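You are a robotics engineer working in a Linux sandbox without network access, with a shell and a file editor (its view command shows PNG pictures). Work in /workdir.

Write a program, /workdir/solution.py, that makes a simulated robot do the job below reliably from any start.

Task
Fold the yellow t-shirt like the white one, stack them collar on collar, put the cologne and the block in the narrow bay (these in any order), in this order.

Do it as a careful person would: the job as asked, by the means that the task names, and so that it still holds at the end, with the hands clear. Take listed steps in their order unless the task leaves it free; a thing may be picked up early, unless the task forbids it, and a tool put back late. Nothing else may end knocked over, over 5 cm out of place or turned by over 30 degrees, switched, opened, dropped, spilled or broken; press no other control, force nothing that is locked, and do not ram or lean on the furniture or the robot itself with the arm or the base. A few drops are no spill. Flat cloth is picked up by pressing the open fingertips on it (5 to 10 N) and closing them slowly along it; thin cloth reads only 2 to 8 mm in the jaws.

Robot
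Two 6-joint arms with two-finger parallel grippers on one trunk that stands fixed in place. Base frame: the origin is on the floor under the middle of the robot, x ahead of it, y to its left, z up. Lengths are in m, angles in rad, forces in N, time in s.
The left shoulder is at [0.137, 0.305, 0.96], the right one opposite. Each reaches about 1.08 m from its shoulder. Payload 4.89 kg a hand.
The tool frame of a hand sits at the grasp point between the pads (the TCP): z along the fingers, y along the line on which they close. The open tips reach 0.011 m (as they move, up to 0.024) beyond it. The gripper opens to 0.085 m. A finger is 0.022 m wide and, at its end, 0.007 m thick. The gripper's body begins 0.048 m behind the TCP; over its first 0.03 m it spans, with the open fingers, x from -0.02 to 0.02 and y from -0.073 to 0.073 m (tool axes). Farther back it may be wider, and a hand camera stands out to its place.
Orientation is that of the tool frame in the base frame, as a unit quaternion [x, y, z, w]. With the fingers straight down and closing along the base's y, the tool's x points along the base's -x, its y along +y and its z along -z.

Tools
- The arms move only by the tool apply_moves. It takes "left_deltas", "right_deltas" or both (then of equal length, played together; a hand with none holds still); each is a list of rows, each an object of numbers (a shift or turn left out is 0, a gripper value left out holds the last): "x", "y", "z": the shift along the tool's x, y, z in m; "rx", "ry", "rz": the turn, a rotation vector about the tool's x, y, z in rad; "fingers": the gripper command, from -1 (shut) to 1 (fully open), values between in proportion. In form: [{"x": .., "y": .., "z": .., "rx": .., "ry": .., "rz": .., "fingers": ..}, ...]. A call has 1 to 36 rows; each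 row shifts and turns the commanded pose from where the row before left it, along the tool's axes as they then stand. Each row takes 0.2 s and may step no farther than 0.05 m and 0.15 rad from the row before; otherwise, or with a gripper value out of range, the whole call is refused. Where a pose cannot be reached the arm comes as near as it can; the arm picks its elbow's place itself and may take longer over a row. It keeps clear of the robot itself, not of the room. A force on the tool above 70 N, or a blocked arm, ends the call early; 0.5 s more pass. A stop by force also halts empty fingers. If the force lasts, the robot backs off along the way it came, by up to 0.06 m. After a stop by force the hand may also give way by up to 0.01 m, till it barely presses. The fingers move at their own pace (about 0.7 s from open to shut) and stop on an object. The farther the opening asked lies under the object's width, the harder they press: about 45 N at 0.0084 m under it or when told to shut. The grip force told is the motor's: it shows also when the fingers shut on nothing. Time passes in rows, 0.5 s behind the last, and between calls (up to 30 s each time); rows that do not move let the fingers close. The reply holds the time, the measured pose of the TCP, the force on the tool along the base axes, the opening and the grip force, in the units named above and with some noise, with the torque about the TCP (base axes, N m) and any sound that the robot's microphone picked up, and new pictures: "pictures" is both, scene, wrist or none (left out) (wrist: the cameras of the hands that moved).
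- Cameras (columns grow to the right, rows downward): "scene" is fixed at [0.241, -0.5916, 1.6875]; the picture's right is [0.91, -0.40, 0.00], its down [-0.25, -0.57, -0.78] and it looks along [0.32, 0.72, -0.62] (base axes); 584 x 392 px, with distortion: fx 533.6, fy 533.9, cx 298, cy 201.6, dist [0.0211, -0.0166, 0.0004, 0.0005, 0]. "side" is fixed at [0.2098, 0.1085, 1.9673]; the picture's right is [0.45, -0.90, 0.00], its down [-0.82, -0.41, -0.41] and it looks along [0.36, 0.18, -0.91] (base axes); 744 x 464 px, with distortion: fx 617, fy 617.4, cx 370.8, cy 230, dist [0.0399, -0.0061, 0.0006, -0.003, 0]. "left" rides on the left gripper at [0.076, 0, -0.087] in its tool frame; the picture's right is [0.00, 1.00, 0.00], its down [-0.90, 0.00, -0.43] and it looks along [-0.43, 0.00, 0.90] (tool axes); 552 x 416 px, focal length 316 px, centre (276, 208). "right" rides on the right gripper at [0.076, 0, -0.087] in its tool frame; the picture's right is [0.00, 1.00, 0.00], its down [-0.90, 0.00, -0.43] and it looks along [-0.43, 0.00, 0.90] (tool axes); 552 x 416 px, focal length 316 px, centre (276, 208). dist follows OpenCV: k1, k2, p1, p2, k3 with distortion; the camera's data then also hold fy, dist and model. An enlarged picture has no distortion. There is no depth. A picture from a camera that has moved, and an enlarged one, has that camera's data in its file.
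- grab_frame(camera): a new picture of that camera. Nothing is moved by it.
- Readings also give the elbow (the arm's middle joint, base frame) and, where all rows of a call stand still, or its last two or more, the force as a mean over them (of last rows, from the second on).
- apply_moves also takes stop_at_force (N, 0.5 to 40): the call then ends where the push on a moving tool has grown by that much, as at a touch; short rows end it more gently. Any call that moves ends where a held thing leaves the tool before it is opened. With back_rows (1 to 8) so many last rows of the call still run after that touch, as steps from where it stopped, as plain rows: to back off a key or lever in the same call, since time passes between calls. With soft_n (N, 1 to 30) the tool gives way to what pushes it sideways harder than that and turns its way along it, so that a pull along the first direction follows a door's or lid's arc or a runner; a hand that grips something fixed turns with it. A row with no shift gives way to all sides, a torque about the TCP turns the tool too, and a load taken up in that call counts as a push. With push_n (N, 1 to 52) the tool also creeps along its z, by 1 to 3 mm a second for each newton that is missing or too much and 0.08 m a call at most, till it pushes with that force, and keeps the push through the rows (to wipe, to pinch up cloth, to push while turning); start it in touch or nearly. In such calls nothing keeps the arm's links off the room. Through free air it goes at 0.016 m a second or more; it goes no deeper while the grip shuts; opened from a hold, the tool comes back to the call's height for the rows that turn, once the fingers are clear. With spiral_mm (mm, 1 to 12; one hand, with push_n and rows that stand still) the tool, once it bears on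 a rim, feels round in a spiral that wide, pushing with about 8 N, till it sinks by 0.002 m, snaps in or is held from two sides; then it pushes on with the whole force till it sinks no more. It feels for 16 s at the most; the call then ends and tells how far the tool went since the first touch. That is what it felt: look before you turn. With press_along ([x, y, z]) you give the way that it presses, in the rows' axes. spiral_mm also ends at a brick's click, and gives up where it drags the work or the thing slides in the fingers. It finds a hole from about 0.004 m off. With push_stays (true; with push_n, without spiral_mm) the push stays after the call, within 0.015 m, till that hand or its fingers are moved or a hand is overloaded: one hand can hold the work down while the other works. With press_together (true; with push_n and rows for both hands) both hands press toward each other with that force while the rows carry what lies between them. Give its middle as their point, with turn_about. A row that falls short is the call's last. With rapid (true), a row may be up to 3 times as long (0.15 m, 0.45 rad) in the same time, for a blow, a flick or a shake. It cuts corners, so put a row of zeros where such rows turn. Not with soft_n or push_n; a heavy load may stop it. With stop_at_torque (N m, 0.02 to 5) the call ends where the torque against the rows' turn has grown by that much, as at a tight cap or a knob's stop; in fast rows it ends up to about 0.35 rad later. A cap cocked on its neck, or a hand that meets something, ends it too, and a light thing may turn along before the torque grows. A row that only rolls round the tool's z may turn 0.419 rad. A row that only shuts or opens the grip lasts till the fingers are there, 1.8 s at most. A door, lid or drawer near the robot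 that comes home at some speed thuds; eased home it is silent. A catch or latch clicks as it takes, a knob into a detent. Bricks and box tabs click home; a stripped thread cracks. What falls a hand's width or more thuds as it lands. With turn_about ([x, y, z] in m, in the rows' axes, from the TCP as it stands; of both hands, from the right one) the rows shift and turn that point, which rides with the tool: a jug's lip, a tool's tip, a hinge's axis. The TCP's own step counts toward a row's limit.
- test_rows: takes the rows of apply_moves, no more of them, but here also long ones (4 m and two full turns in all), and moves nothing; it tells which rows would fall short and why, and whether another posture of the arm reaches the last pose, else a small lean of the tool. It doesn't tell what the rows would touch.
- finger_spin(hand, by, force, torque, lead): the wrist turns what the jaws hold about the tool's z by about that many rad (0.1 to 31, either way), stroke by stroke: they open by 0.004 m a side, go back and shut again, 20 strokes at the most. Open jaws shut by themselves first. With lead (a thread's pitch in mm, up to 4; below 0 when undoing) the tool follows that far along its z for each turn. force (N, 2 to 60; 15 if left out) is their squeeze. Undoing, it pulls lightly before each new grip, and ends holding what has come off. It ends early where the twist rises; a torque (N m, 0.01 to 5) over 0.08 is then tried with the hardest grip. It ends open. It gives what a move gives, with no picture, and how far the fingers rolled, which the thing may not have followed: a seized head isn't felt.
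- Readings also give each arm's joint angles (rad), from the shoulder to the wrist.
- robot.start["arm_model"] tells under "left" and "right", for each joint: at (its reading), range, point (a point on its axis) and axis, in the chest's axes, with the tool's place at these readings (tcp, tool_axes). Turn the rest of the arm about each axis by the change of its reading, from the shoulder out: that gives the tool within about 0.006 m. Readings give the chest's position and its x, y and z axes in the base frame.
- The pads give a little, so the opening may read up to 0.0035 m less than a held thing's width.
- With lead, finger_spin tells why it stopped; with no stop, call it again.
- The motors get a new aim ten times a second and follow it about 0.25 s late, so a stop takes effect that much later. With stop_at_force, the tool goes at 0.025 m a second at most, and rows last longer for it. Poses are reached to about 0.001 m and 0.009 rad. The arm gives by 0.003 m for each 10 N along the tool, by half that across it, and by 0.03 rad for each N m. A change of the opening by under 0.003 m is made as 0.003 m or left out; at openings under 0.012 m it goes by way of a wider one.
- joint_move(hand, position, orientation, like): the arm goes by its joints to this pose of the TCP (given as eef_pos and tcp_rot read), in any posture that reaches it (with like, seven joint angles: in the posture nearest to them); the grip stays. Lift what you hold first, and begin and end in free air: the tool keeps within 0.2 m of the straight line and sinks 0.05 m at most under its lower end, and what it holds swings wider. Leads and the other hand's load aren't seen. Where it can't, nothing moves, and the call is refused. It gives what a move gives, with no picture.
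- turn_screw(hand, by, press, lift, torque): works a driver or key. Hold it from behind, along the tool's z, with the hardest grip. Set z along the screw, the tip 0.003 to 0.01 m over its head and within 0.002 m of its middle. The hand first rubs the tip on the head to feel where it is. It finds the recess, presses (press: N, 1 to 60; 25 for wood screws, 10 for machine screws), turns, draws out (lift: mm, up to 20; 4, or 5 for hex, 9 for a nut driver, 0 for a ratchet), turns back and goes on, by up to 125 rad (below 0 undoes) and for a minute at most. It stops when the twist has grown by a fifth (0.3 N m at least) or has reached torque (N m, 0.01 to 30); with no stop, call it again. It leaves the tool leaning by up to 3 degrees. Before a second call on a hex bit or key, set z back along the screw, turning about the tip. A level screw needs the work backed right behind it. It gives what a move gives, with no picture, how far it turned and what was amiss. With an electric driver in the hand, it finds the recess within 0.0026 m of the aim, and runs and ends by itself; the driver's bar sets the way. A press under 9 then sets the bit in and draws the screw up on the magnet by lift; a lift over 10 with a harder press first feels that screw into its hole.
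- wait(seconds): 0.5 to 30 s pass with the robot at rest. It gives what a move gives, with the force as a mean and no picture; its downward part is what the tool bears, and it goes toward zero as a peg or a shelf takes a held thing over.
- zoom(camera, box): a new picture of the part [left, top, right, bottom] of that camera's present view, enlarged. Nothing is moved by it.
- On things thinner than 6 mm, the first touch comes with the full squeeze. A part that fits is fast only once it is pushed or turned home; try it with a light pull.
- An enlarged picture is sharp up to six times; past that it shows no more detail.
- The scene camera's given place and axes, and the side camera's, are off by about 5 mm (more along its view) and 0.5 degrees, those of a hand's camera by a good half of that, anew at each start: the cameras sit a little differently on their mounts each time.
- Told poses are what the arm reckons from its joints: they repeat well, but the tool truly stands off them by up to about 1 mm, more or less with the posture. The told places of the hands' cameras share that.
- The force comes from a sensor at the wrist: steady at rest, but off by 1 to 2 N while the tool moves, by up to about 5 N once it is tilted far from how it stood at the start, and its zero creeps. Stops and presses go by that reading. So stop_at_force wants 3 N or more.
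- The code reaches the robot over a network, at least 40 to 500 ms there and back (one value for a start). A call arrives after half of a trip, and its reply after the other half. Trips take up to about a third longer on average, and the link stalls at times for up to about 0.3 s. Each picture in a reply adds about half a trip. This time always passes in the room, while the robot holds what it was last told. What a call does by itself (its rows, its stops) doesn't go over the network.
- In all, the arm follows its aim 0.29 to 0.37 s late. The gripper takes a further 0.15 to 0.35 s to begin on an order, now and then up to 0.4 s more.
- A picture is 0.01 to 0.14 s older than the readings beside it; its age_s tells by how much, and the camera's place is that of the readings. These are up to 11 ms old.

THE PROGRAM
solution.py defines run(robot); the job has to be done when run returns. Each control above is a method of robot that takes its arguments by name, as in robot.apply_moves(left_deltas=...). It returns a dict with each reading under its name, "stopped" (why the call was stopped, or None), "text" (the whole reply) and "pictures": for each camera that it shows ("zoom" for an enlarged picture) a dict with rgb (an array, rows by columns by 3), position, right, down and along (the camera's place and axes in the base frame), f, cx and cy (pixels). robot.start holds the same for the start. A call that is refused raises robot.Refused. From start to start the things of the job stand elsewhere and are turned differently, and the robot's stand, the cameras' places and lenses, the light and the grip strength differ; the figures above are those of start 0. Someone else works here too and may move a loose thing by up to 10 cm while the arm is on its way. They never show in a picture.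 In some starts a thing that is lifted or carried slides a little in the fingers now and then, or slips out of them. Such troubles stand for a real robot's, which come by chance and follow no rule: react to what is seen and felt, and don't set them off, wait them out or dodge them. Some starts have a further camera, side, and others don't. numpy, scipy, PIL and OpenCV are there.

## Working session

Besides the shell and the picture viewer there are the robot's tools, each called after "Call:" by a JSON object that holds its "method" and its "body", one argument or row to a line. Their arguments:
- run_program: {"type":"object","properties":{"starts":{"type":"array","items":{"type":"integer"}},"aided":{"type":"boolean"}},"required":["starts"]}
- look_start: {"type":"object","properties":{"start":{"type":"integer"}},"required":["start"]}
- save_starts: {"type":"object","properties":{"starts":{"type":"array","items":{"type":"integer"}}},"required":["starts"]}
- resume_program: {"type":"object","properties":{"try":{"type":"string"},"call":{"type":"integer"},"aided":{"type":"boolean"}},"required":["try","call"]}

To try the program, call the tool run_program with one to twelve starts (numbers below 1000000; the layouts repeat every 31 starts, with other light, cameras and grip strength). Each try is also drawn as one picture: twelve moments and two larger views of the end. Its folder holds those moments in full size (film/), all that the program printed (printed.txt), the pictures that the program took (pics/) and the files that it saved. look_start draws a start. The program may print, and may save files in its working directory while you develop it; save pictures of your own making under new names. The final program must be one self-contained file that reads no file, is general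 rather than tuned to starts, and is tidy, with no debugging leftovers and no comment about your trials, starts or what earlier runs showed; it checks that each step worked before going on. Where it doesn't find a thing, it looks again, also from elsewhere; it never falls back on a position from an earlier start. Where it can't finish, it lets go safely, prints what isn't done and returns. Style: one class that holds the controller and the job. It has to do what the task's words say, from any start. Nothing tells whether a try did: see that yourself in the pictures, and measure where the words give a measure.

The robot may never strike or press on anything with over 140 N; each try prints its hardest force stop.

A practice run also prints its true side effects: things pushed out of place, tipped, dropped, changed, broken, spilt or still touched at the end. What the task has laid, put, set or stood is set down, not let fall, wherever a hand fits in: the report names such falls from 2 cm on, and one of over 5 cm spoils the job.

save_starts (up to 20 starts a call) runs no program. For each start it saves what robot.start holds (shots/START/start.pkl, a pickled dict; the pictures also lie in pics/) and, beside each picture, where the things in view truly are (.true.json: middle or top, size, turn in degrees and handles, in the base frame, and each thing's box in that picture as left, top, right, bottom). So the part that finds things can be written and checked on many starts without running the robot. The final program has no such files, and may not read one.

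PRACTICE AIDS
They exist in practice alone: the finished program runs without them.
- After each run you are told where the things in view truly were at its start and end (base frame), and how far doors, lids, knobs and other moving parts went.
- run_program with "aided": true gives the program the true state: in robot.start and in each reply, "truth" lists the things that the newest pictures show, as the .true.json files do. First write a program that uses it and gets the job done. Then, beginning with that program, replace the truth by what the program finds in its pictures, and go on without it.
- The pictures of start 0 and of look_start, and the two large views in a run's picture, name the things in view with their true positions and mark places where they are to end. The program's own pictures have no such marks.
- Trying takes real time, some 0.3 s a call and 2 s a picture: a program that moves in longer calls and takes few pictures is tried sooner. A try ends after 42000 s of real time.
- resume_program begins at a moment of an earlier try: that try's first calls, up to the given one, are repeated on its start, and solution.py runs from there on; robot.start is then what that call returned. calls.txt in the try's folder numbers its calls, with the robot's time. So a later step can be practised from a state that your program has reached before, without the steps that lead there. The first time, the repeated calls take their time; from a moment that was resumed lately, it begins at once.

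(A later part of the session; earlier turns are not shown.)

View /workdir/view/b.png

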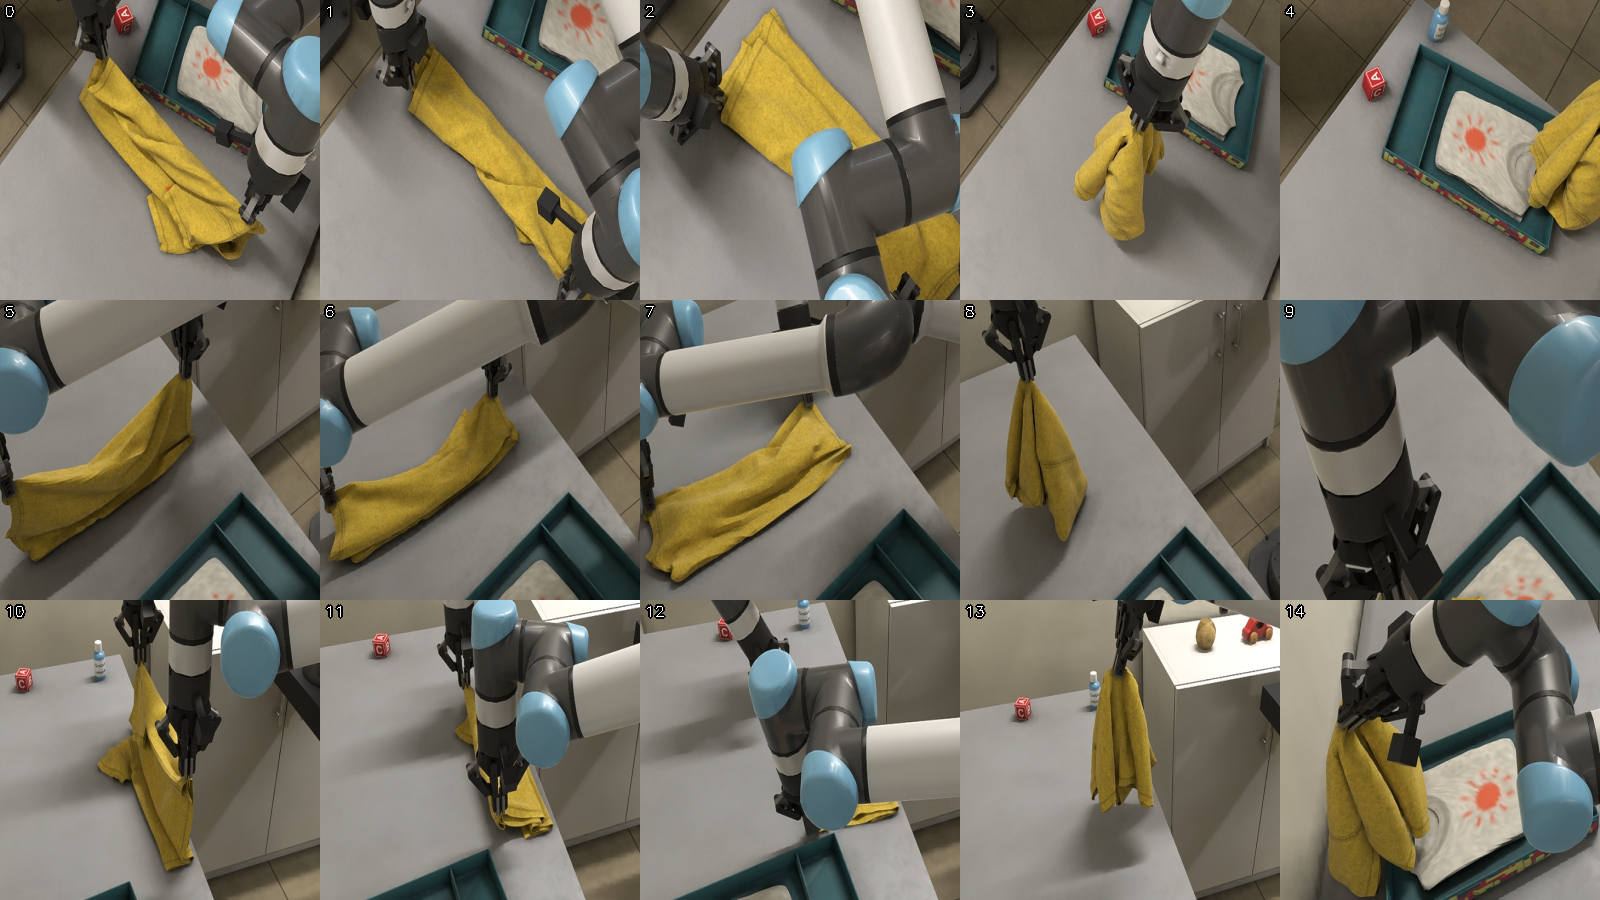

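View /workdir/view/a.png

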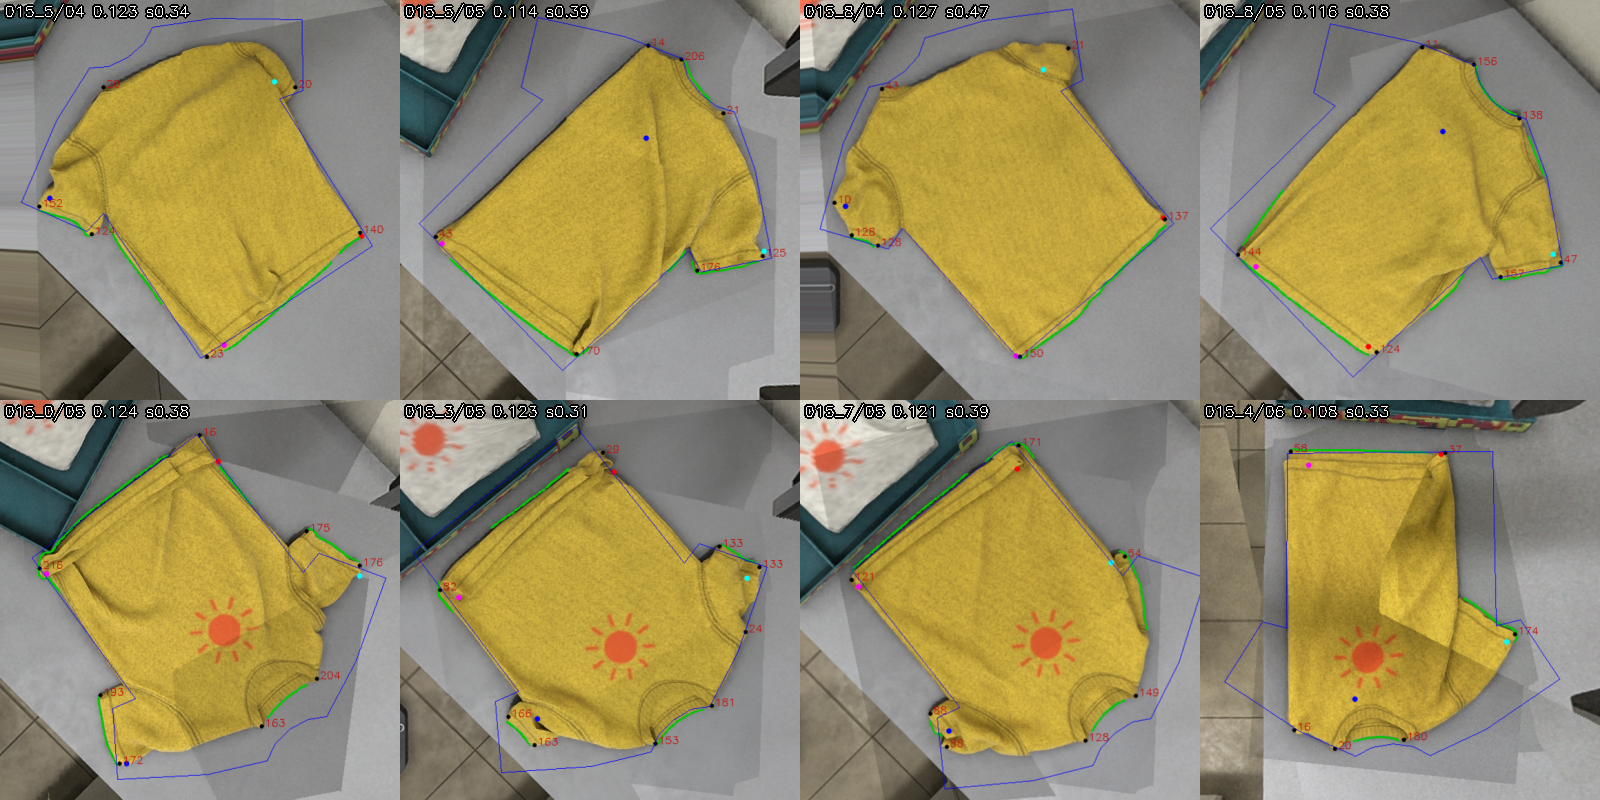

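```bash
cd /workdir; ls; ls src dev runs | head -150; wc -l src/*
```

```text
__pycache__
dev
pics
runs
shots
solution.py
src
src_v14
start0
view
dev:
base.py
build.sh
devjob.py
e1.py
e10.py
e11.py
e2.py
e3.py
e4.py
e5.py
e6.py
e7.py
e8.py
e9.py
geo.py
kin.py
kinsim.py
lib.py
mk.sh
rows.py
sheet.py
show.py
strip.py
t_c.py
t_col.py
t_cz.py
t_frz.py
t_gap.py
t_geo.py
t_kin.py
t_pat.py
t_plan.py
t_plan2.py
t_room.py
t_st.py
t_table.py
t_tp.py
tables.pkl
tail.py
truth.py

runs:
003_start4
004_start4
005_start19
005_start23
005_start4
006_start4
007_start0
007_start10
007_start11
007_start13
007_start19
007_start2
007_start20
007_start22
007_start26
007_start29
007_start30
007_start4
008_start0
008_start11
008_start13
008_start19
008_start2
008_start20
008_start30
008_start4
009_start4
010_start4
010_start6
011_start4
012_start0
012_start1
012_start16
012_start2
012_start20
012_start4
012_start6
012_start9
013_start6
014_start0
014_start1
014_start12
014_start16
014_start19
014_start2
014_start20
014_start29
014_start4
014_start5
014_start6
014_start9
015_start0
015_start1
015_start15
015_start16
015_start20
015_start29
015_start3
015_start4
015_start5
015_start6
015_start7
015_start8

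src:
a_core.py
b_see.py
c_things.py
d_cloth.py
e_open.py
f_fold.py
  353 src/a_core.py
  312 src/b_see.py
  236 src/c_things.py
  390 src/d_cloth.py
   57 src/e_open.py
   88 src/f_fold.py
 1436 total
```

```bash
cd /workdir; cat src/a_core.py
```

```text
"""Fold the yellow t-shirt, stack it on the white one and put cologne and block into the narrow bay."""
import cv2
import numpy as np
from scipy import ndimage, optimize, spatial
from scipy.spatial.transform import Rotation

HANDS = ('left', 'right')
UP = np.array([0.0, 0.0, 1.0])
TIP = 0.024                      # the shut fingertips reach this far beyond the TCP
OPEN = 0.085
MOST_LEAN = 1.4
CAMERA = np.array([0.076, 0.0, -0.087])
FINGERS_DOWN = np.diag([-1.0, 1.0, -1.0])
TRAY_HEIGHT, PILE_HEIGHT, TRAY_FLOOR = 0.034, 0.022, 0.004
BLOCK_SIDE = 0.04
BOTTLE_RADIUS, CAP_RADIUS, BOTTLE_HEIGHT = 0.018, 0.0108, 0.09
MAP_STEP = 0.001
STITCH = 0.035                   # how much darker a row of stitches is than the cloth beside it

# Half of the flat shirt's outline (along from the hem, across from the middle), and the edges between its points.
PATTERN = np.array([(0.0, 0.0), (0.0, 0.149), (0.253, 0.152), (0.244, 0.187), (0.331, 0.243), (0.403, 0.135),
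                    (0.44, 0.054), (0.427, 0.03), (0.423, 0.0)])
EDGES = ('hem', 'side', 'armpit', 'cuff', 'sleeve', 'shoulder', 'collar', 'collar')
CREASE = 0.093                   # the sides are folded under along lines this far from the middle
HALFWAY = 0.21                   # the last fold lies this far from the hem
PLEAT = 0.018                    # a pinch draws this much cloth into the jaws from either side
FOLDED = np.array([(0.0, 0.0), (0.0, CREASE), (0.421, CREASE), *PATTERN[6:]])
FOLDED_EDGES = ('hem', 'crease', 'shoulder', 'collar', 'collar')

# Ways to hang the shirt between the hands: the likely and the longest span, the length that hangs down, and half
# of the outline that it covers once it is laid down, from the middle between the hands. One of the pairs of places
# 'next' should then lie within 'reach' of the hands. 'finish' is the end of the way down: (way left, height).
PLAIN_FINISH = [(0.13, 0.17), (0.02, 0.045), (0.0, 0.015)]
FLAP_FINISH = [(0.165, 0.15), (0.065, 0.052), (0.015, 0.017)]
CORNER_HOLD = dict(span=0.37, longest=0.5, hang=0.31, half=[(0.02, 0.22), (-0.2, 0.2), (-0.3, 0.08)],
                   next=[[(-0.28, -0.05), (-0.28, 0.05)]], reach=1.04, finish=PLAIN_FINISH)
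SHOULDER_HOLD = dict(span=0.28, longest=0.4, hang=0.385, half=(PATTERN[1:7] - [0.38, 0])[::-1],
                     next=[[(0.025, y), (-0.365, y)] for y in (CREASE, -CREASE)], reach=0.98, finish=PLAIN_FINISH)
HEM_HOLD = dict(span=0.23, longest=0.31, hang=0.425, half=[0.015, 0] - PATTERN[1:7] * [1, -1],
                next=[[(0.0, y), (-0.39, y)] for y in (CREASE, -CREASE)], reach=0.98, finish=PLAIN_FINISH)
CREASE_HOLD = dict(span=0.39, longest=0.45, hang=0.32, half=[(PLEAT, 0.225), (-0.23, 0.215), (-0.32, 0.12)],
                   next=[[(-0.19, 0.195), (-0.19, -0.195)]], reach=1.02, finish=FLAP_FINISH)


class Failed(Exception):
    """A step could not be done."""


def unit(v):
    v = np.asarray(v, float)
    return v / np.maximum(np.linalg.norm(v, axis=-1, keepdims=True), 1e-9)


def heading(angle):
    return np.stack([np.cos(angle), np.sin(angle)], -1)


def angle_of(v):
    return np.arctan2(v[..., 1], v[..., 0])


def left_of(v):
    return np.stack([-v[..., 1], v[..., 0]], -1)


def wrap(angle):
    return (angle + np.pi) % (2 * np.pi) - np.pi


def length(v):
    return np.linalg.norm(v, axis=-1)


def at_height(xy, z):
    xy = np.asarray(xy, float)
    return np.concatenate([xy, np.broadcast_to(z, xy.shape[:-1])[..., None]], -1)


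def disc(radius):
    return cv2.getStructuringElement(cv2.MORPH_ELLIPSE, (2 * int(radius) + 1,) * 2)


def morph(mask, operation, radius):
    return cv2.morphologyEx(mask.astype(np.uint8), operation, disc(radius)) > 0


def largest(mask):
    count, labels, stats, _ = cv2.connectedComponentsWithStats(mask.astype(np.uint8))
    return labels == 1 + np.argmax(stats[1:, cv2.CC_STAT_AREA]) if count > 1 else mask & False


class Job:
    """Controller and job.

    A hand pose is the vector [x, y, z, yaw, lean x, lean y, opening]: the place of the fingertips, the way
    that the hand camera faces, the lean of the fingers away from straight down, and the opening of the jaws.
    """

    def __init__(self, robot):
        self.robot = robot
        self.state = robot.start
        self.arms = {hand: self.measure_arm(hand) for hand in HANDS}
        self.opening = {hand: self.state[hand + '_grip_width'] for hand in HANDS}
        self.z = 0.75
        self.table = self.tray = self.pile = self.bay = None
        self.things, self.gains = {}, {}
        self.shirt_at = self.shirt_outline = None
        self.shirt_top = 0.08

    def note(self, text):
        print('%6.1f s: %s' % (self.state['clock'], text), flush=True)

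    # ---------------------------------------------------------------- kinematics

    def measure_arm(self, hand):
        """Link lengths and joint ranges from the robot's own arm model."""
        model, joints = self.state['arm_model'][hand], [0, 1, 3, 4, 5, 6]
        point = np.array(model['point'])[joints] + self.state['chest position']
        axis = np.array(model['axis'])[joints]
        tcp = np.array(model['tcp']) + self.state['chest position']
        return dict(base=point[0], side=-np.sign(axis[0][2]), limits=np.array(model['range'])[joints],
                    upper=length(np.cross(point[2] - point[1], axis[1])),
                    fore=length(np.cross(point[3] - point[2], axis[1])),
                    offset=(point[4] - point[0]) @ axis[1], wrist=abs((point[5] - point[4]) @ axis[4]),
                    tool=abs((tcp - point[4]) @ axis[5]))

    @staticmethod
    def frame(pose):
        """TCP position and rotation matrix of one pose or of an array of poses."""
        flat = np.reshape(pose, (-1, 7))
        swing = Rotation.from_rotvec(at_height(-left_of(flat[:, 4:6]), 0.0))
        turn = (swing * Rotation.from_rotvec(flat[:, 3:4] * UP)).as_matrix() @ FINGERS_DOWN
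        turn = turn.reshape(np.shape(pose)[:-1] + (3, 3))
        return pose[..., :3] - TIP * turn[..., 2], turn

    def bearing(self, hand, point):
        return angle_of(np.asarray(point)[..., :2] - self.arms[hand]['base'][:2])

    def distance(self, hand, point):
        return length(np.asarray(point)[..., :2] - self.arms[hand]['base'][:2])

    def pose(self, hand, point, yaw, tilt=0.0, opening=None):
        """A pose that is tilted about the jaws' line; the yaw is unwound to lie within the wrist's range."""
        bearing = self.bearing(hand, point)
        return np.array([*point, bearing + wrap(yaw - bearing), *(tilt * heading(yaw)),
                         self.opening[hand] if opening is None else opening])

    def now(self, hand):
        """The measured pose of a hand."""
        turn = Rotation.from_quat(self.state[hand + '_tcp_rot'])
        along = turn.apply(UP)
        lean = unit(along[:2]) * np.arccos(np.clip(-along[2], -1, 1))
        facing = (Rotation.from_rotvec(at_height(left_of(lean), 0.0)) * turn).apply([-1.0, 0, 0])
        pose = self.pose(hand, np.array(self.state[hand + '_eef_pos']) + TIP * along, angle_of(facing))
        pose[4:6] = lean
        return pose

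    def joints(self, hand, pose):
        """Joint angles, spare reach, and the chain shoulder, elbow, wrists, TCP, camera."""
        arm = self.arms[hand]
        tcp, turn = self.frame(pose)
        along, across = turn[..., 2], turn[..., 0]
        centre = tcp - arm['tool'] * along
        radius = np.maximum(self.distance(hand, centre), abs(arm['offset']) + 1e-6)
        azimuth = self.bearing(hand, centre) - np.arcsin(arm['offset'] / radius)
        out, normal = at_height(heading(azimuth), 0.0), at_height(left_of(heading(azimuth)), 0.0)
        hinge = unit(np.cross(along, normal))
        wrist = centre - arm['wrist'] * hinge
        far, high = ((wrist - arm['base']) * out).sum(-1), wrist[..., 2] - arm['base'][2]
        span = np.hypot(far, high)
        upper, fore = arm['upper'], arm['fore']
        bend = np.arccos(np.clip((span ** 2 - upper ** 2 - fore ** 2) / (2 * upper * fore), -1, 1))
        lift = np.arctan2(far, high) - np.arctan2(fore * np.sin(bend), upper + fore * np.cos(bend))
        pitch = lift + bend - np.arctan2((hinge * out).sum(-1), hinge[..., 2]) + np.pi / 2
        roll = np.arctan2((np.cross(hinge, across) * along).sum(-1), -(hinge * across).sum(-1))
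        angles = np.stack([-arm['side'] * azimuth, lift, bend, (pitch + 1.3) % (2 * np.pi) - 1.3,
                           np.arccos(np.clip(-arm['side'] * (along * normal).sum(-1), -1, 1)),
                           arm['side'] * roll], -1)
        shoulder = arm['base'] + arm['offset'] * normal
        elbow = arm['base'] + upper * (out * np.sin(lift)[..., None] + UP * np.cos(lift)[..., None])
        chain = [shoulder, elbow + arm['offset'] * normal, elbow, wrist - arm['offset'] * normal, wrist, centre,
                 tcp - 0.05 * along, tcp + turn @ CAMERA]
        return angles, upper + fore - span, np.stack(chain, -2)

    def feasible(self, hand, pose, spare=0.008):
        """Whether the arm reaches these poses and keeps off the table and the wall behind it."""
        angles, left, chain = self.joints(hand, pose)
        limits = self.arms[hand]['limits']
        good = (left >= spare) & (np.sin(angles[..., 4]) > 0.45)
        good &= ((angles > limits[:, 0] + 0.12) & (angles < limits[:, 1] - 0.12)).all(-1)
        good &= (chain[..., 3:6, 2].min(-1) > self.z + 0.125) & (chain[..., 7, 2] > self.z + 0.042)
        if self.table:
            good &= self.on_table(chain[..., :2])[..., 1].max(-1) < self.table['size'][1] - 0.075
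        return good

    def leaned(self, hand, poses, spare=0.008):
        """How far each pose must lean away from the shoulder to be reached (nan where nothing helps)."""
        amounts = np.arange(0.0, MOST_LEAN, 0.05)
        trials = np.repeat(poses[..., None, :], len(amounts), -2)
        trials[..., 4:6] += heading(self.bearing(hand, poses))[..., None, :] * amounts[:, None]
        good = self.feasible(hand, trials, spare) & (length(trials[..., 4:6]) < MOST_LEAN)
        return np.where(good.any(-1), amounts[good.argmax(-1)], np.nan)

    def within_reach(self, hand, pose):
        """The pose with as much outward lean as it needs."""
        pose = np.array(pose, float)
        pose[4:6] += heading(self.bearing(hand, pose)) * np.nan_to_num(self.leaned(hand, pose), nan=0.6)
        return pose

    def body(self, hand, pose):
        """Points along the links of an arm."""
        chain = self.joints(hand, pose)[2]
        steps = np.linspace(0, 1, 8)[:, None]
        return np.concatenate([chain[..., None, i, :] * (1 - steps) + chain[..., None, i + 1, :] * steps
                               for i in range(chain.shape[-2] - 1)], -2)

    def arm_gap(self, poses):
        """Room between the two arms, less what the robot keeps free round its links, for each pair of poses."""
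        one, other = (self.body(hand, poses[hand]) for hand in HANDS)
        radii = np.repeat([0.135, 0.06, 0.065, 0.05, 0.05, 0.045, 0.035], 8)
        return (length(one[..., None, :] - other[..., None, :, :]) - radii - radii[:, None]).min((-1, -2))

    def keep_apart(self, dense):
        """Lean the hands outward where the arms would come too close: that draws a wrist back and lifts an elbow."""
        need = {hand: np.zeros(len(dense[hand])) for hand in HANDS}

        def with_lean(hand, amounts):
            return dense[hand] + np.pad(heading(self.bearing(hand, dense[hand])) * amounts[:, None], ((0, 0), (4, 1)))

        for _ in range(16):
            now = {hand: with_lean(hand, need[hand]) for hand in HANDS}
            gap = self.arm_gap(now)
            if gap[1:].min(initial=1) >= 0.005:
                break
            gains = []
            for hand in HANDS:
                trial = with_lean(hand, need[hand] + 0.1)
                allowed = self.feasible(hand, trial, 0.0) & (length(trial[:, 4:6]) < MOST_LEAN) & (gap < 0.005)
                gains.append((self.arm_gap({**now, hand: trial}) - gap) * allowed)
            for i, hand in enumerate(HANDS):
                need[hand] += 0.1 * ((np.argmax(gains, 0) == i) & (gains[i] > 0.001))
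        for hand in HANDS:
            spare = np.maximum(MOST_LEAN - length(dense[hand][:, 4:6]), 0)
            dense[hand] = with_lean(hand, np.minimum(self.ramped(need[hand]), spare))

    # ---------------------------------------------------------------- motion

    def read(self, reply):
        if 'left_eef_pos' in reply:
            self.state = reply
        return reply

    def move(self, paths, speed=0.24, rest=0, **options):
        """Play lists of poses (equally many for each hand) and return why the motion was stopped, if it was."""
        ends = {hand: [self.now(hand)] + [np.asarray(p, float) for p in path] for hand, path in paths.items()}
        dense = {hand: [ends[hand][0]] for hand in paths}
        for leg in range(len(next(iter(paths.values())))):
            count = 1
            for hand in paths:
                a, b = ends[hand][leg:leg + 2]
                count = max(count, length(self.frame(b)[0] - self.frame(a)[0]) / (0.2 * speed),
                            np.hypot(b[3] - a[3], length(b[4:6] - a[4:6])) / 0.135, abs(b[6] - a[6]) / 0.03)
            for hand in paths:
                dense[hand] += list(np.linspace(*ends[hand][leg:leg + 2], int(np.ceil(count - 0.02)) + 1)[1:])
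        dense = {hand: self.keep_in_reach(hand, np.array(poses)) for hand, poses in dense.items()}
        if len(dense) == 2:
            self.keep_apart(dense)
        rows = self.rows(dense)
        for hand in paths:
            rows[hand] += [{}] * rest
        for first in range(0, len(next(iter(rows.values()))), 36):
            batch = {hand + '_deltas': rows[hand][first:first + 36] for hand in paths}
            reply = self.read(self.robot.apply_moves(**batch, **options))
            for hand in paths:
                told = [row['fingers'] for row in batch[hand + '_deltas'] if 'fingers' in row]
                if told:
                    self.opening[hand] = (told[-1] + 1) / 2 * OPEN
            if reply['stopped']:
                return reply['stopped']
        if any(length(self.now(hand)[:3] - dense[hand][-1, :3]) > 0.03 for hand in paths):
            return 'a hand fell short'
        return None

    def keep_in_reach(self, hand, poses):
        """Add outward lean, smoothly, wherever a path would leave the arm's reach."""
        need = self.ramped(np.nan_to_num(self.leaned(hand, poses, 0.003)))
        need = np.minimum(need, np.maximum(MOST_LEAN - length(poses[:, 4:6]), 0))
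        poses[:, 4:6] += heading(self.bearing(hand, poses)) * need[:, None]
        return poses

    @staticmethod
    def ramped(need):
        """The least values along a path that cover the needs, change gently and begin at zero."""
        index = np.arange(len(need))
        return np.maximum((need * (index > 0) - 0.06 * abs(index[:, None] - index)).max(1), 0) * (index > 0)

    def rows(self, dense):
        """Rows for apply_moves; a step that is too long for one row is split."""
        frames = {hand: self.frame(poses) for hand, poses in dense.items()}
        rows = {hand: [] for hand in dense}
        for i in range(len(next(iter(dense.values()))) - 1):
            steps = {hand: (tcp[i + 1] - tcp[i], Rotation.from_matrix(turn[i].T @ turn[i + 1]).as_rotvec())
                     for hand, (tcp, turn) in frames.items()}
            parts = max(1, *(int(np.ceil(max(length(s) / 0.0498, length(t) / 0.149))) for s, t in steps.values()))
            for hand, (shift, turn) in steps.items():
                for part in range(parts):
                    axes = frames[hand][1][i] @ Rotation.from_rotvec(turn * part / parts).as_matrix()
                    values = np.concatenate([axes.T @ shift, turn]) / parts
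                    row = dict(zip(('x', 'y', 'z', 'rx', 'ry', 'rz'), map(float, values)))
                    if abs(dense[hand][i + 1, 6] - dense[hand][i, 6]) > 1e-5:
                        row['fingers'] = float(np.clip(2 * dense[hand][i + 1, 6] / OPEN - 1, -1, 1))
                    rows[hand].append(row)
        return rows

    @staticmethod
    def shifted(pose, by=(0, 0, 0), z=None, opening=None):
        pose = np.array(pose, float)
        pose[:len(by)] += by
        if z is not None:
            pose[2] = z
        if opening is not None:
            pose[6] = opening
        return pose

    def route(self, hand, goal, clearance=0.15):
        """Three poses that take a hand up, across and down to its goal."""
        start = self.now(hand)
        level = self.z + clearance
        return [self.within_reach(hand, self.shifted(start, z=level)) if start[2] < level - 0.01 else start,
                self.within_reach(hand, self.shifted(goal, z=level)) if goal[2] < level - 0.01 else goal, goal]

    def home(self, hand):
        base = self.arms[hand]['base']
        return self.pose(hand, [base[0] + 0.36, base[1], self.z + 0.3], 0.0, opening=OPEN)

    def travel(self, goals, clearance=0.15):
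        """Take hands to their goals through free air; an idle hand that is in the way goes home meanwhile."""
        paths = {hand: self.route(hand, goal, clearance) for hand, goal in goals.items()}
        for idle in set(HANDS) - set(goals):
            busy, = goals
            stations = [self.now(busy), *paths[busy]]
            between = np.concatenate([np.linspace(a, b, 4) for a, b in zip(stations, stations[1:])])
            if self.arm_gap({busy: between, idle: self.now(idle)}).min() < 0.05:
                self.move({idle: self.route(idle, self.home(idle), 0.2)})
        return self.move(paths)

    def touch_down(self, hands, depth, force=5.0):
        """Lower hands by at most depth; true if they met something."""
        return bool(self.move({hand: [self.shifted(self.now(hand), [0, 0, -depth])] for hand in hands},
                              speed=0.05, stop_at_force=force))

    def width(self, hand):
        return self.state[hand + '_grip_width']
```

```bash
cd /workdir; cat src/b_see.py
```

```text
    # ---------------------------------------------------------------- pictures

    @staticmethod
    def project(picture, points):
        """Pixel places of points in the base frame."""
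        offset = np.asarray(points, float) - picture['position']
        depth = np.maximum(offset @ picture['along'], 1e-3)
        x, y = offset @ picture['right'] / depth, offset @ picture['down'] / depth
        if picture.get('dist') is not None:
            k1, k2, p1, p2, k3 = picture['dist']
            r2 = np.minimum(x * x + y * y, 1.0)
            gain = 1 + k1 * r2 + k2 * r2 ** 2 + k3 * r2 ** 3
            x, y = (x * gain + 2 * p1 * x * y + p2 * (r2 + 2 * x * x),
                    y * gain + p1 * (r2 + 2 * y * y) + 2 * p2 * x * y)
        pixels = np.stack([picture['cx'] + picture['f'] * x, picture['cy'] + picture.get('fy', picture['f']) * y], -1)
        return np.clip(pixels, -1e4, 1e4)

    @staticmethod
    def ray(picture, pixels):
        pixels = np.asarray(pixels, float)
        x, y = (pixels[..., 0] - picture['cx']) / picture['f'], (pixels[..., 1] - picture['cy']) / picture['f']
        return unit(x[..., None] * picture['right'] + y[..., None] * picture['down'] + picture['along'])

    def unproject(self, picture, pixels, z):
        """Where the rays through pixels meet the level z."""
        ray = self.ray(picture, pixels)
        return (picture['position'] + ray * ((z - picture['position'][2]) / np.minimum(ray[..., 2:], -0.05)))[..., :2]

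    def prepare(self, picture, camera):
        """Add to a picture the mask of the pixels that the robot does not hide."""
        picture = dict(picture)
        hidden = np.zeros(picture['rgb'].shape[:2], np.uint8)
        for hand in HANDS:
            pose = self.now(hand)
            tcp, turn = self.frame(pose)
            gap = self.width(hand) / 2
            for side in (-1, 1):
                box = [[x, side * y, z] for x, z, ys in ((0.014, 0.026 - 0.15 * gap, (gap - 0.003, gap + 0.012)),
                                                         (0.022, -0.02, (gap - 0.006, gap + 0.03)),
                                                         (0.024, -0.06, (0.0, 0.075)))
                       for y in ys for x in (x, -x)]
                pixels = self.project(picture, tcp + np.array(box) @ turn.T)
                cv2.fillConvexPoly(hidden, cv2.convexHull(pixels.astype(np.int32)), 1)
            if hand != camera:
                for point in self.body(hand, pose):
                    depth = (point - picture['position']) @ picture['along']
                    if depth > 0.1:
                        centre = tuple(int(v) for v in self.project(picture, point))
                        cv2.circle(hidden, centre, int(picture['f'] * 0.08 / depth), 1, -1)
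        picture['free'] = ~morph(hidden, cv2.MORPH_DILATE, max(1, picture['f'] / 70))
        return self.balanced(picture, camera)

    def balanced(self, picture, camera):
        """The picture with its colour cast taken out, so that the table is grey."""
        if self.table:
            grid = self.grid(self.table['corner'] + self.table['size'] / 2 @ self.table['axes'], 1.4, 0.01)
            rgb, valid = self.rectify(picture, grid, self.z)
            bare = valid & (self.table_margin(grid) > 0.02) & (np.ptp(rgb, axis=-1) < 0.25 * rgb.max(-1))
            if self.tray:
                bare &= self.outside(self.tray, grid) > 0.02
            if bare.sum() > 150:
                grey = np.median(rgb[bare], 0)
                self.gains[camera] = grey.mean() / grey
        return dict(picture, rgb=picture['rgb'].astype(np.float32) * np.float32(self.gains.get(camera, 1.0)))

    def snap(self, camera):
        return self.prepare(self.read(self.robot.grab_frame(camera=camera))['pictures'][camera], camera)

    @staticmethod
    def grid(centre, size, step):
        """Table places of the cells of a square map; seen from above, x runs along its columns."""
        ticks = (np.arange(int(size / step)) + 0.5) * step - size / 2
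        return np.stack(np.meshgrid(centre[0] + ticks, centre[1] - ticks), -1)

    @staticmethod
    def place_of(grid, cells):
        step = grid[0, 1, 0] - grid[0, 0, 0]
        return grid[0, 0] + np.asarray(cells, float) * [step, -step]

    @staticmethod
    def cell_of(grid, places):
        step = grid[0, 1, 0] - grid[0, 0, 0]
        return (np.asarray(places) - grid[0, 0]) / [step, -step]

    def rectify(self, picture, grid, z):
        """The picture as a map of the level z, and where it is valid."""
        pixels = self.project(picture, at_height(grid, z)).astype(np.float32)
        colour = cv2.remap(picture['rgb'], pixels, None, cv2.INTER_CUBIC, borderMode=cv2.BORDER_REPLICATE)
        return colour.astype(np.float32), cv2.remap(picture['free'].astype(np.uint8), pixels, None, cv2.INTER_NEAREST) > 0

    @staticmethod
    def coloured(rgb, colour):
        """Mask of the pixels of one of the job's colours."""
        r, g, b = np.moveaxis(cv2.GaussianBlur(rgb.astype(np.float32), (0, 0), 0.8) + 4, -1, 0)
        if colour == 'yellow':
            return (b < 0.56 * r) & (b < 0.62 * g) & (g > 0.66 * r) & (g < 1.04 * r) & (r > 40)
        if colour == 'red':
            return (g < 0.62 * r) & (b < 0.64 * r) & (b > 0.68 * g) & (r > 45)
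        if colour == 'orange':
            return (g < 0.64 * r) & (b < 0.5 * r) & (r > 60)
        if colour == 'teal':
            return (r < 0.78 * g) & (b > 0.82 * g) & (b < 1.25 * g) & (g < 135)
        return (r < 0.77 * b) & (g < 0.92 * b) & (g > 0.68 * b)

    def blob(self, picture, colour):
        """Pixel at the middle of the largest patch of a colour, or None."""
        patch = largest(morph(self.coloured(picture['rgb'], colour) & picture['free'], cv2.MORPH_OPEN, 2))
        return np.argwhere(patch).mean(0)[::-1] if patch.sum() > 250 else None

    def view_pose(self, hand, target, height, yaw=None):
        """A reachable pose from which the hand camera looks at a table place as steeply as it can."""
        bearing = self.bearing(hand, target)
        options = np.array([(back, tilt, h) for back in np.arange(-0.04, 0.5, 0.02)
                            for tilt in np.arange(-0.3, 1.1, 0.05) for h in height * np.array([1.0, 0.9, 0.8])])
        back, tilt, h = options.T
        off_axis = np.arctan2(back, h) - tilt - 0.445
        facing = bearing if yaw is None else yaw
        poses = np.zeros((len(options), 7))
        poses[:, 3], poses[:, 4:6], poses[:, 6] = facing, tilt[:, None] * heading(facing), OPEN
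        tcp, turn = self.frame(poses)
        poses[:, :3] = at_height(target - back[:, None] * heading(facing), self.z + h) - tcp - turn @ CAMERA
        cost = abs(np.arctan2(back, h)) + 4 * abs(off_axis + 0.16) + 1.5 * (1 - h / height)
        cost[~self.feasible(hand, poses, 0.02) | (self.distance(hand, poses) < 0.3)] = np.inf
        if not np.isfinite(cost.min()):
            raise Failed('no place to look from')
        return poses[cost.argmin()]

    def nearer_hand(self, point):
        return min(HANDS, key=lambda hand: self.distance(hand, point))

    def look(self, target, height=0.5, hand=None):
        hand = hand or self.nearer_hand(target)
        self.travel({hand: self.view_pose(hand, np.asarray(target), height)})
        return self.snap(hand)

    # ---------------------------------------------------------------- the table and what stands on it

    def on_table(self, points):
        """Coordinates along the table's front edge and from there to the wall."""
        return (np.asarray(points) - self.table['corner']) @ self.table['axes'].T

    def table_margin(self, points):
        inside = self.on_table(points)
        return np.minimum(inside, self.table['size'] - inside).min(-1)

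    def fit_table(self, pictures, heap):
        """The rectangle round the heap that best holds the table's colour."""
        step = 0.005
        grid = self.grid(heap, 2.4, step)
        votes, weights = np.zeros(grid.shape[:2]), np.full(grid.shape[:2], 1e-3)
        ring = abs(length(grid - heap) - 0.19) < 0.06
        for picture in pictures:
            rgb, valid = self.rectify(picture, grid, self.z)
            wanted = np.any([self.coloured(rgb, c) for c in ('yellow', 'teal')], 0)
            logs = np.log(cv2.GaussianBlur(rgb, (0, 0), 1.0) + 4)
            tint, light = logs[..., 0] + logs[..., 1] - 2 * logs[..., 2], logs.mean(-1)
            sample = valid & ~morph(wanted, cv2.MORPH_DILATE, 3) & (ring if (ring & valid).sum() > 800 else True)
            sample &= tint < np.percentile(tint[sample], 30) + 0.06
            like = (abs(tint - np.median(tint[sample])) < 0.11) & (abs(light - np.median(light[sample])) < 0.4)
            weight = valid * (picture['f'] / length(at_height(grid, self.z) - picture['position']) / 500) ** 2
            weight = weight * (4.0 if picture.get('dist') is None else 1.0)
            votes += weight * np.where(like | wanted, 1.0, -1.0)
            weights += weight
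        score = (votes / weights - 0.15 * (weights < 2e-3)).astype(np.float32)
        middle = len(score) // 2

        def best_box(angle):
            spin = cv2.getRotationMatrix2D((middle - 0.5, middle - 0.5), -np.degrees(angle), 1)
            turned = cv2.warpAffine(score, spin, score.shape, borderValue=-0.15)
            top, bottom, left, right = middle - 20, middle + 20, middle - 20, middle + 20
            for _ in range(3):
                line = turned[top:bottom].sum(0)
                left, right = middle - 1 - np.cumsum(line[middle - 1::-1]).argmax(), middle + 1 + np.cumsum(line[middle:]).argmax()
                line = turned[:, left:right].sum(1)
                top, bottom = middle - 1 - np.cumsum(line[middle - 1::-1]).argmax(), middle + 1 + np.cumsum(line[middle:]).argmax()
            return turned[top:bottom, left:right].sum(), angle, (left, right, top, bottom)

        angle = max(best_box(a) for a in np.radians(np.arange(-45, 45, 3)))[1]
        _, angle, (left, right, top, bottom) = max(best_box(a) for a in angle + np.radians(np.arange(-2, 2.1, 0.25)))
        axes = np.array([heading(angle), left_of(heading(angle))])
        size = np.array([right - left, bottom - top]) * step
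        centre = heap + np.array([(left + right) / 2 - middle, middle - (top + bottom) / 2]) * step @ axes
        if size[1] > size[0]:
            axes, size = axes[::-1], size[::-1]
        back = axes[1] * np.sign(axes[1] @ centre)
        axes = np.array([-left_of(back), back])
        self.table = dict(corner=centre - size / 2 @ axes, axes=axes, size=size)

    def fit_rectangle(self, grid, mask):
        """Centre, long direction and (length, width) of the smallest rectangle round a mask."""
        corners = self.place_of(grid, cv2.boxPoints(cv2.minAreaRect(np.argwhere(mask)[:, ::-1].astype(np.float32))))
        sides = sorted([corners[1] - corners[0], corners[2] - corners[1]], key=length, reverse=True)
        return dict(centre=corners.mean(0), along=unit(sides[0]), size=length(np.array(sides)))

    @staticmethod
    def within(box, points):
        """Coordinates of points along and across a rectangle, from its centre."""
        return (np.asarray(points) - box['centre']) @ np.array([box['along'], left_of(box['along'])]).T

    def outside(self, box, points):
        """Distance of points from a rectangle, negative within it."""
        over = abs(self.within(box, points)) - box['size'] / 2
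        return length(np.maximum(over, 0)) + np.minimum(over.max(-1), 0)

    def fit_tray(self, picture, near):
        """Find the tray and its narrow bay; false if the picture does not show all of it."""
        grid = self.grid(near, 0.8, 0.001)
        rgb, valid = self.rectify(picture, grid, self.z + TRAY_HEIGHT)
        teal = largest(morph(self.coloured(rgb, 'teal') & valid, cv2.MORPH_OPEN, 4))
        if teal.sum() < 15000:
            return False
        tray = self.fit_rectangle(grid, teal)
        inner = self.outside(tray, grid) < 0
        if (inner & ~valid).sum() > 0.06 * inner.sum() or abs(tray['size'][0] / tray['size'][1] - 1.47) > 0.12:
            self.tray = self.tray or tray
            return False
        along, across = np.moveaxis(self.within(tray, grid), -1, 0)
        if along[teal].mean() > 0:
            tray['along'], along = -tray['along'], -along
        strip = teal & (abs(across) < 0.4 * tray['size'][1])
        ticks = np.round((along[strip] + tray['size'][0] / 2) * 1000).astype(int).clip(0)
        profile = np.bincount(ticks, rgb[strip].sum(-1)) / np.maximum(np.bincount(ticks), 1)
        ridge = ndimage.gaussian_filter1d(profile, 1) - ndimage.median_filter(profile, 15)
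        divider = (60 + ridge[60:100].argmax()) / 1000
        self.tray = tray
        self.bay = dict(centre=tray['centre'] + tray['along'] * (divider - tray['size'][0]) / 2,
                        along=left_of(tray['along']), size=np.array([tray['size'][1] - 0.006, divider - 0.004]))
        return True

    def fit_pile(self, picture):
        """Find the folded white shirt in the tray; its direction 'along' points to its collar."""
        grid = self.grid(self.tray['centre'], 0.5, 0.001)
        rgb, valid = self.rectify(picture, grid, self.z + PILE_HEIGHT)
        inner = (self.outside(self.tray, grid) < -0.008) & valid
        bright = inner & (rgb[..., 0] > 0.88 * rgb[..., 1]) & (rgb[..., 0] > 0.55 * np.percentile(rgb[inner][:, 0], 90))
        shirt = ndimage.binary_fill_holes(largest(morph(bright, cv2.MORPH_OPEN, 3)))
        if shirt.sum() < 20000:
            return False
        pile = self.fit_rectangle(grid, shirt)
        along = self.within(pile, grid[shirt])[:, 0]
        rim = pile['size'][0] / 2 - 0.02
        if (along > rim).sum() > (along < -rim).sum():
            pile['along'] = -pile['along']
        self.pile = pile
        return True

    def silhouette(self, picture, place, rings, count=16, yaw=0.0):
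        """Outline in a picture of an upright solid, given by its rings (radius, height)."""
        rim = heading(yaw + (np.arange(count) + 0.5) * 2 * np.pi / count)
        points = np.concatenate([at_height(place + radius * rim, height) for radius, height in rings])
        return cv2.convexHull(self.project(picture, points).astype(np.float32))

    def fit_block(self, picture, pixels, z):
        """(quality, place, yaw) of the cube whose outline best matches red pixels."""
        hull = cv2.convexHull(pixels.astype(np.float32))
        radius = (BLOCK_SIDE - 0.002) / 2 ** 0.5

        def mismatch(v):
            model = self.silhouette(picture, v[:2], [(radius, z + 0.001), (radius, z + BLOCK_SIDE)], 4, v[2])
            common = cv2.intersectConvexConvex(hull, model)[0]
            return 1 - common / (cv2.contourArea(hull) + cv2.contourArea(model) - common)

        middle, fits = self.unproject(picture, pixels.mean(0), z + 0.028), []
        for start in at_height(np.tile(middle, (3, 1)), [0.0, 0.52, 1.05]):
            simplex = start + np.vstack([np.zeros(3), np.diag([0.006, 0.006, 0.25])])
            fits.append(optimize.minimize(mismatch, start, method='Nelder-Mead',
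                                          options=dict(initial_simplex=simplex, xatol=3e-3, fatol=2e-3)))
        fit = min(fits, key=lambda fit: fit.fun)
        return 1 - fit.fun, fit.x[:2], fit.x[2]

    def fit_cologne(self, picture, pixels, z):
        """(quality, place, 0) of the standing bottle that best explains blue pixels; the label may hide its side."""
        body = [(BOTTLE_RADIUS, z + 0.056), (BOTTLE_RADIUS - 0.004, z + 0.065), (CAP_RADIUS, z + 0.068)]
        parts = [([(BOTTLE_RADIUS, z + 0.002)] + body, 0.4), (body, 1.0),
                 ([(CAP_RADIUS, z + 0.068), (CAP_RADIUS, z + BOTTLE_HEIGHT)], -1.0)]
        place = self.unproject(picture, pixels.mean(0), z + 0.05)
        for _ in range(3):
            anchor = self.project(picture, at_height(place, z + 0.06))
            half = int(0.075 * picture['f'] / length(at_height(place, z + 0.06) - picture['position']))
            origin = np.round(anchor) - half
            weights = np.full((2 * half + 1,) * 2, -1.0, np.float32)
            for rings, weight in parts:
                outline = self.silhouette(picture, place, rings) - origin
                cv2.fillConvexPoly(weights, np.round(outline * 16).astype(np.int32), weight, shift=4)
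            blue = np.zeros_like(weights)
            inside = (pixels - origin)[(abs(pixels - origin - half) <= half).all(1)].astype(int)
            blue[inside[:, 1], inside[:, 0]] = 1
            score = cv2.GaussianBlur(cv2.filter2D(blue, -1, weights + 1, borderType=cv2.BORDER_CONSTANT), (0, 0), 1.0)
            shift = np.array(np.unravel_index(score.argmax(), score.shape))[::-1] - half
            place = self.unproject(picture, anchor + shift, z + 0.06)
        return min(1.3 * blue[weights == 1].mean(), 1) * blue[weights > 0].sum() / len(pixels), place, 0.0

    def fit_thing(self, name, picture, in_bay=False):
        """Best match of the block or the cologne in a picture: (quality, place, yaw); the quality is 0 to 1."""
        z = self.z + in_bay * TRAY_FLOOR
        mask = self.coloured(picture['rgb'], 'red' if name == 'block' else 'blue') & picture['free']
        scale = picture['f'] / (picture['position'][2] - z)
        mask = morph(mask, cv2.MORPH_OPEN, scale * 0.0008)
        count, labels = cv2.connectedComponents(morph(mask, cv2.MORPH_DILATE, scale * 0.012).astype(np.uint8))
        labels[~mask] = 0
        sizes = np.bincount(labels.ravel(), minlength=count)[1:]
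        best = (0.0, None, 0.0)
        for label in 1 + np.argsort(-sizes)[:6]:
            pixels = np.argwhere(labels == label)[:, ::-1]
            if not (0.008 * scale) ** 2 < len(pixels) < (0.1 * scale) ** 2:
                continue
            fit = (self.fit_block if name == 'block' else self.fit_cologne)(picture, pixels, z)
            on_table = self.table_margin(fit[1]) > -0.01 and self.outside(self.tray, fit[1]) > 0
            if self.outside(self.bay, fit[1]) < 0 if in_bay else on_table:
                best = max(best, fit, key=lambda fit: fit[0])
        return best
```

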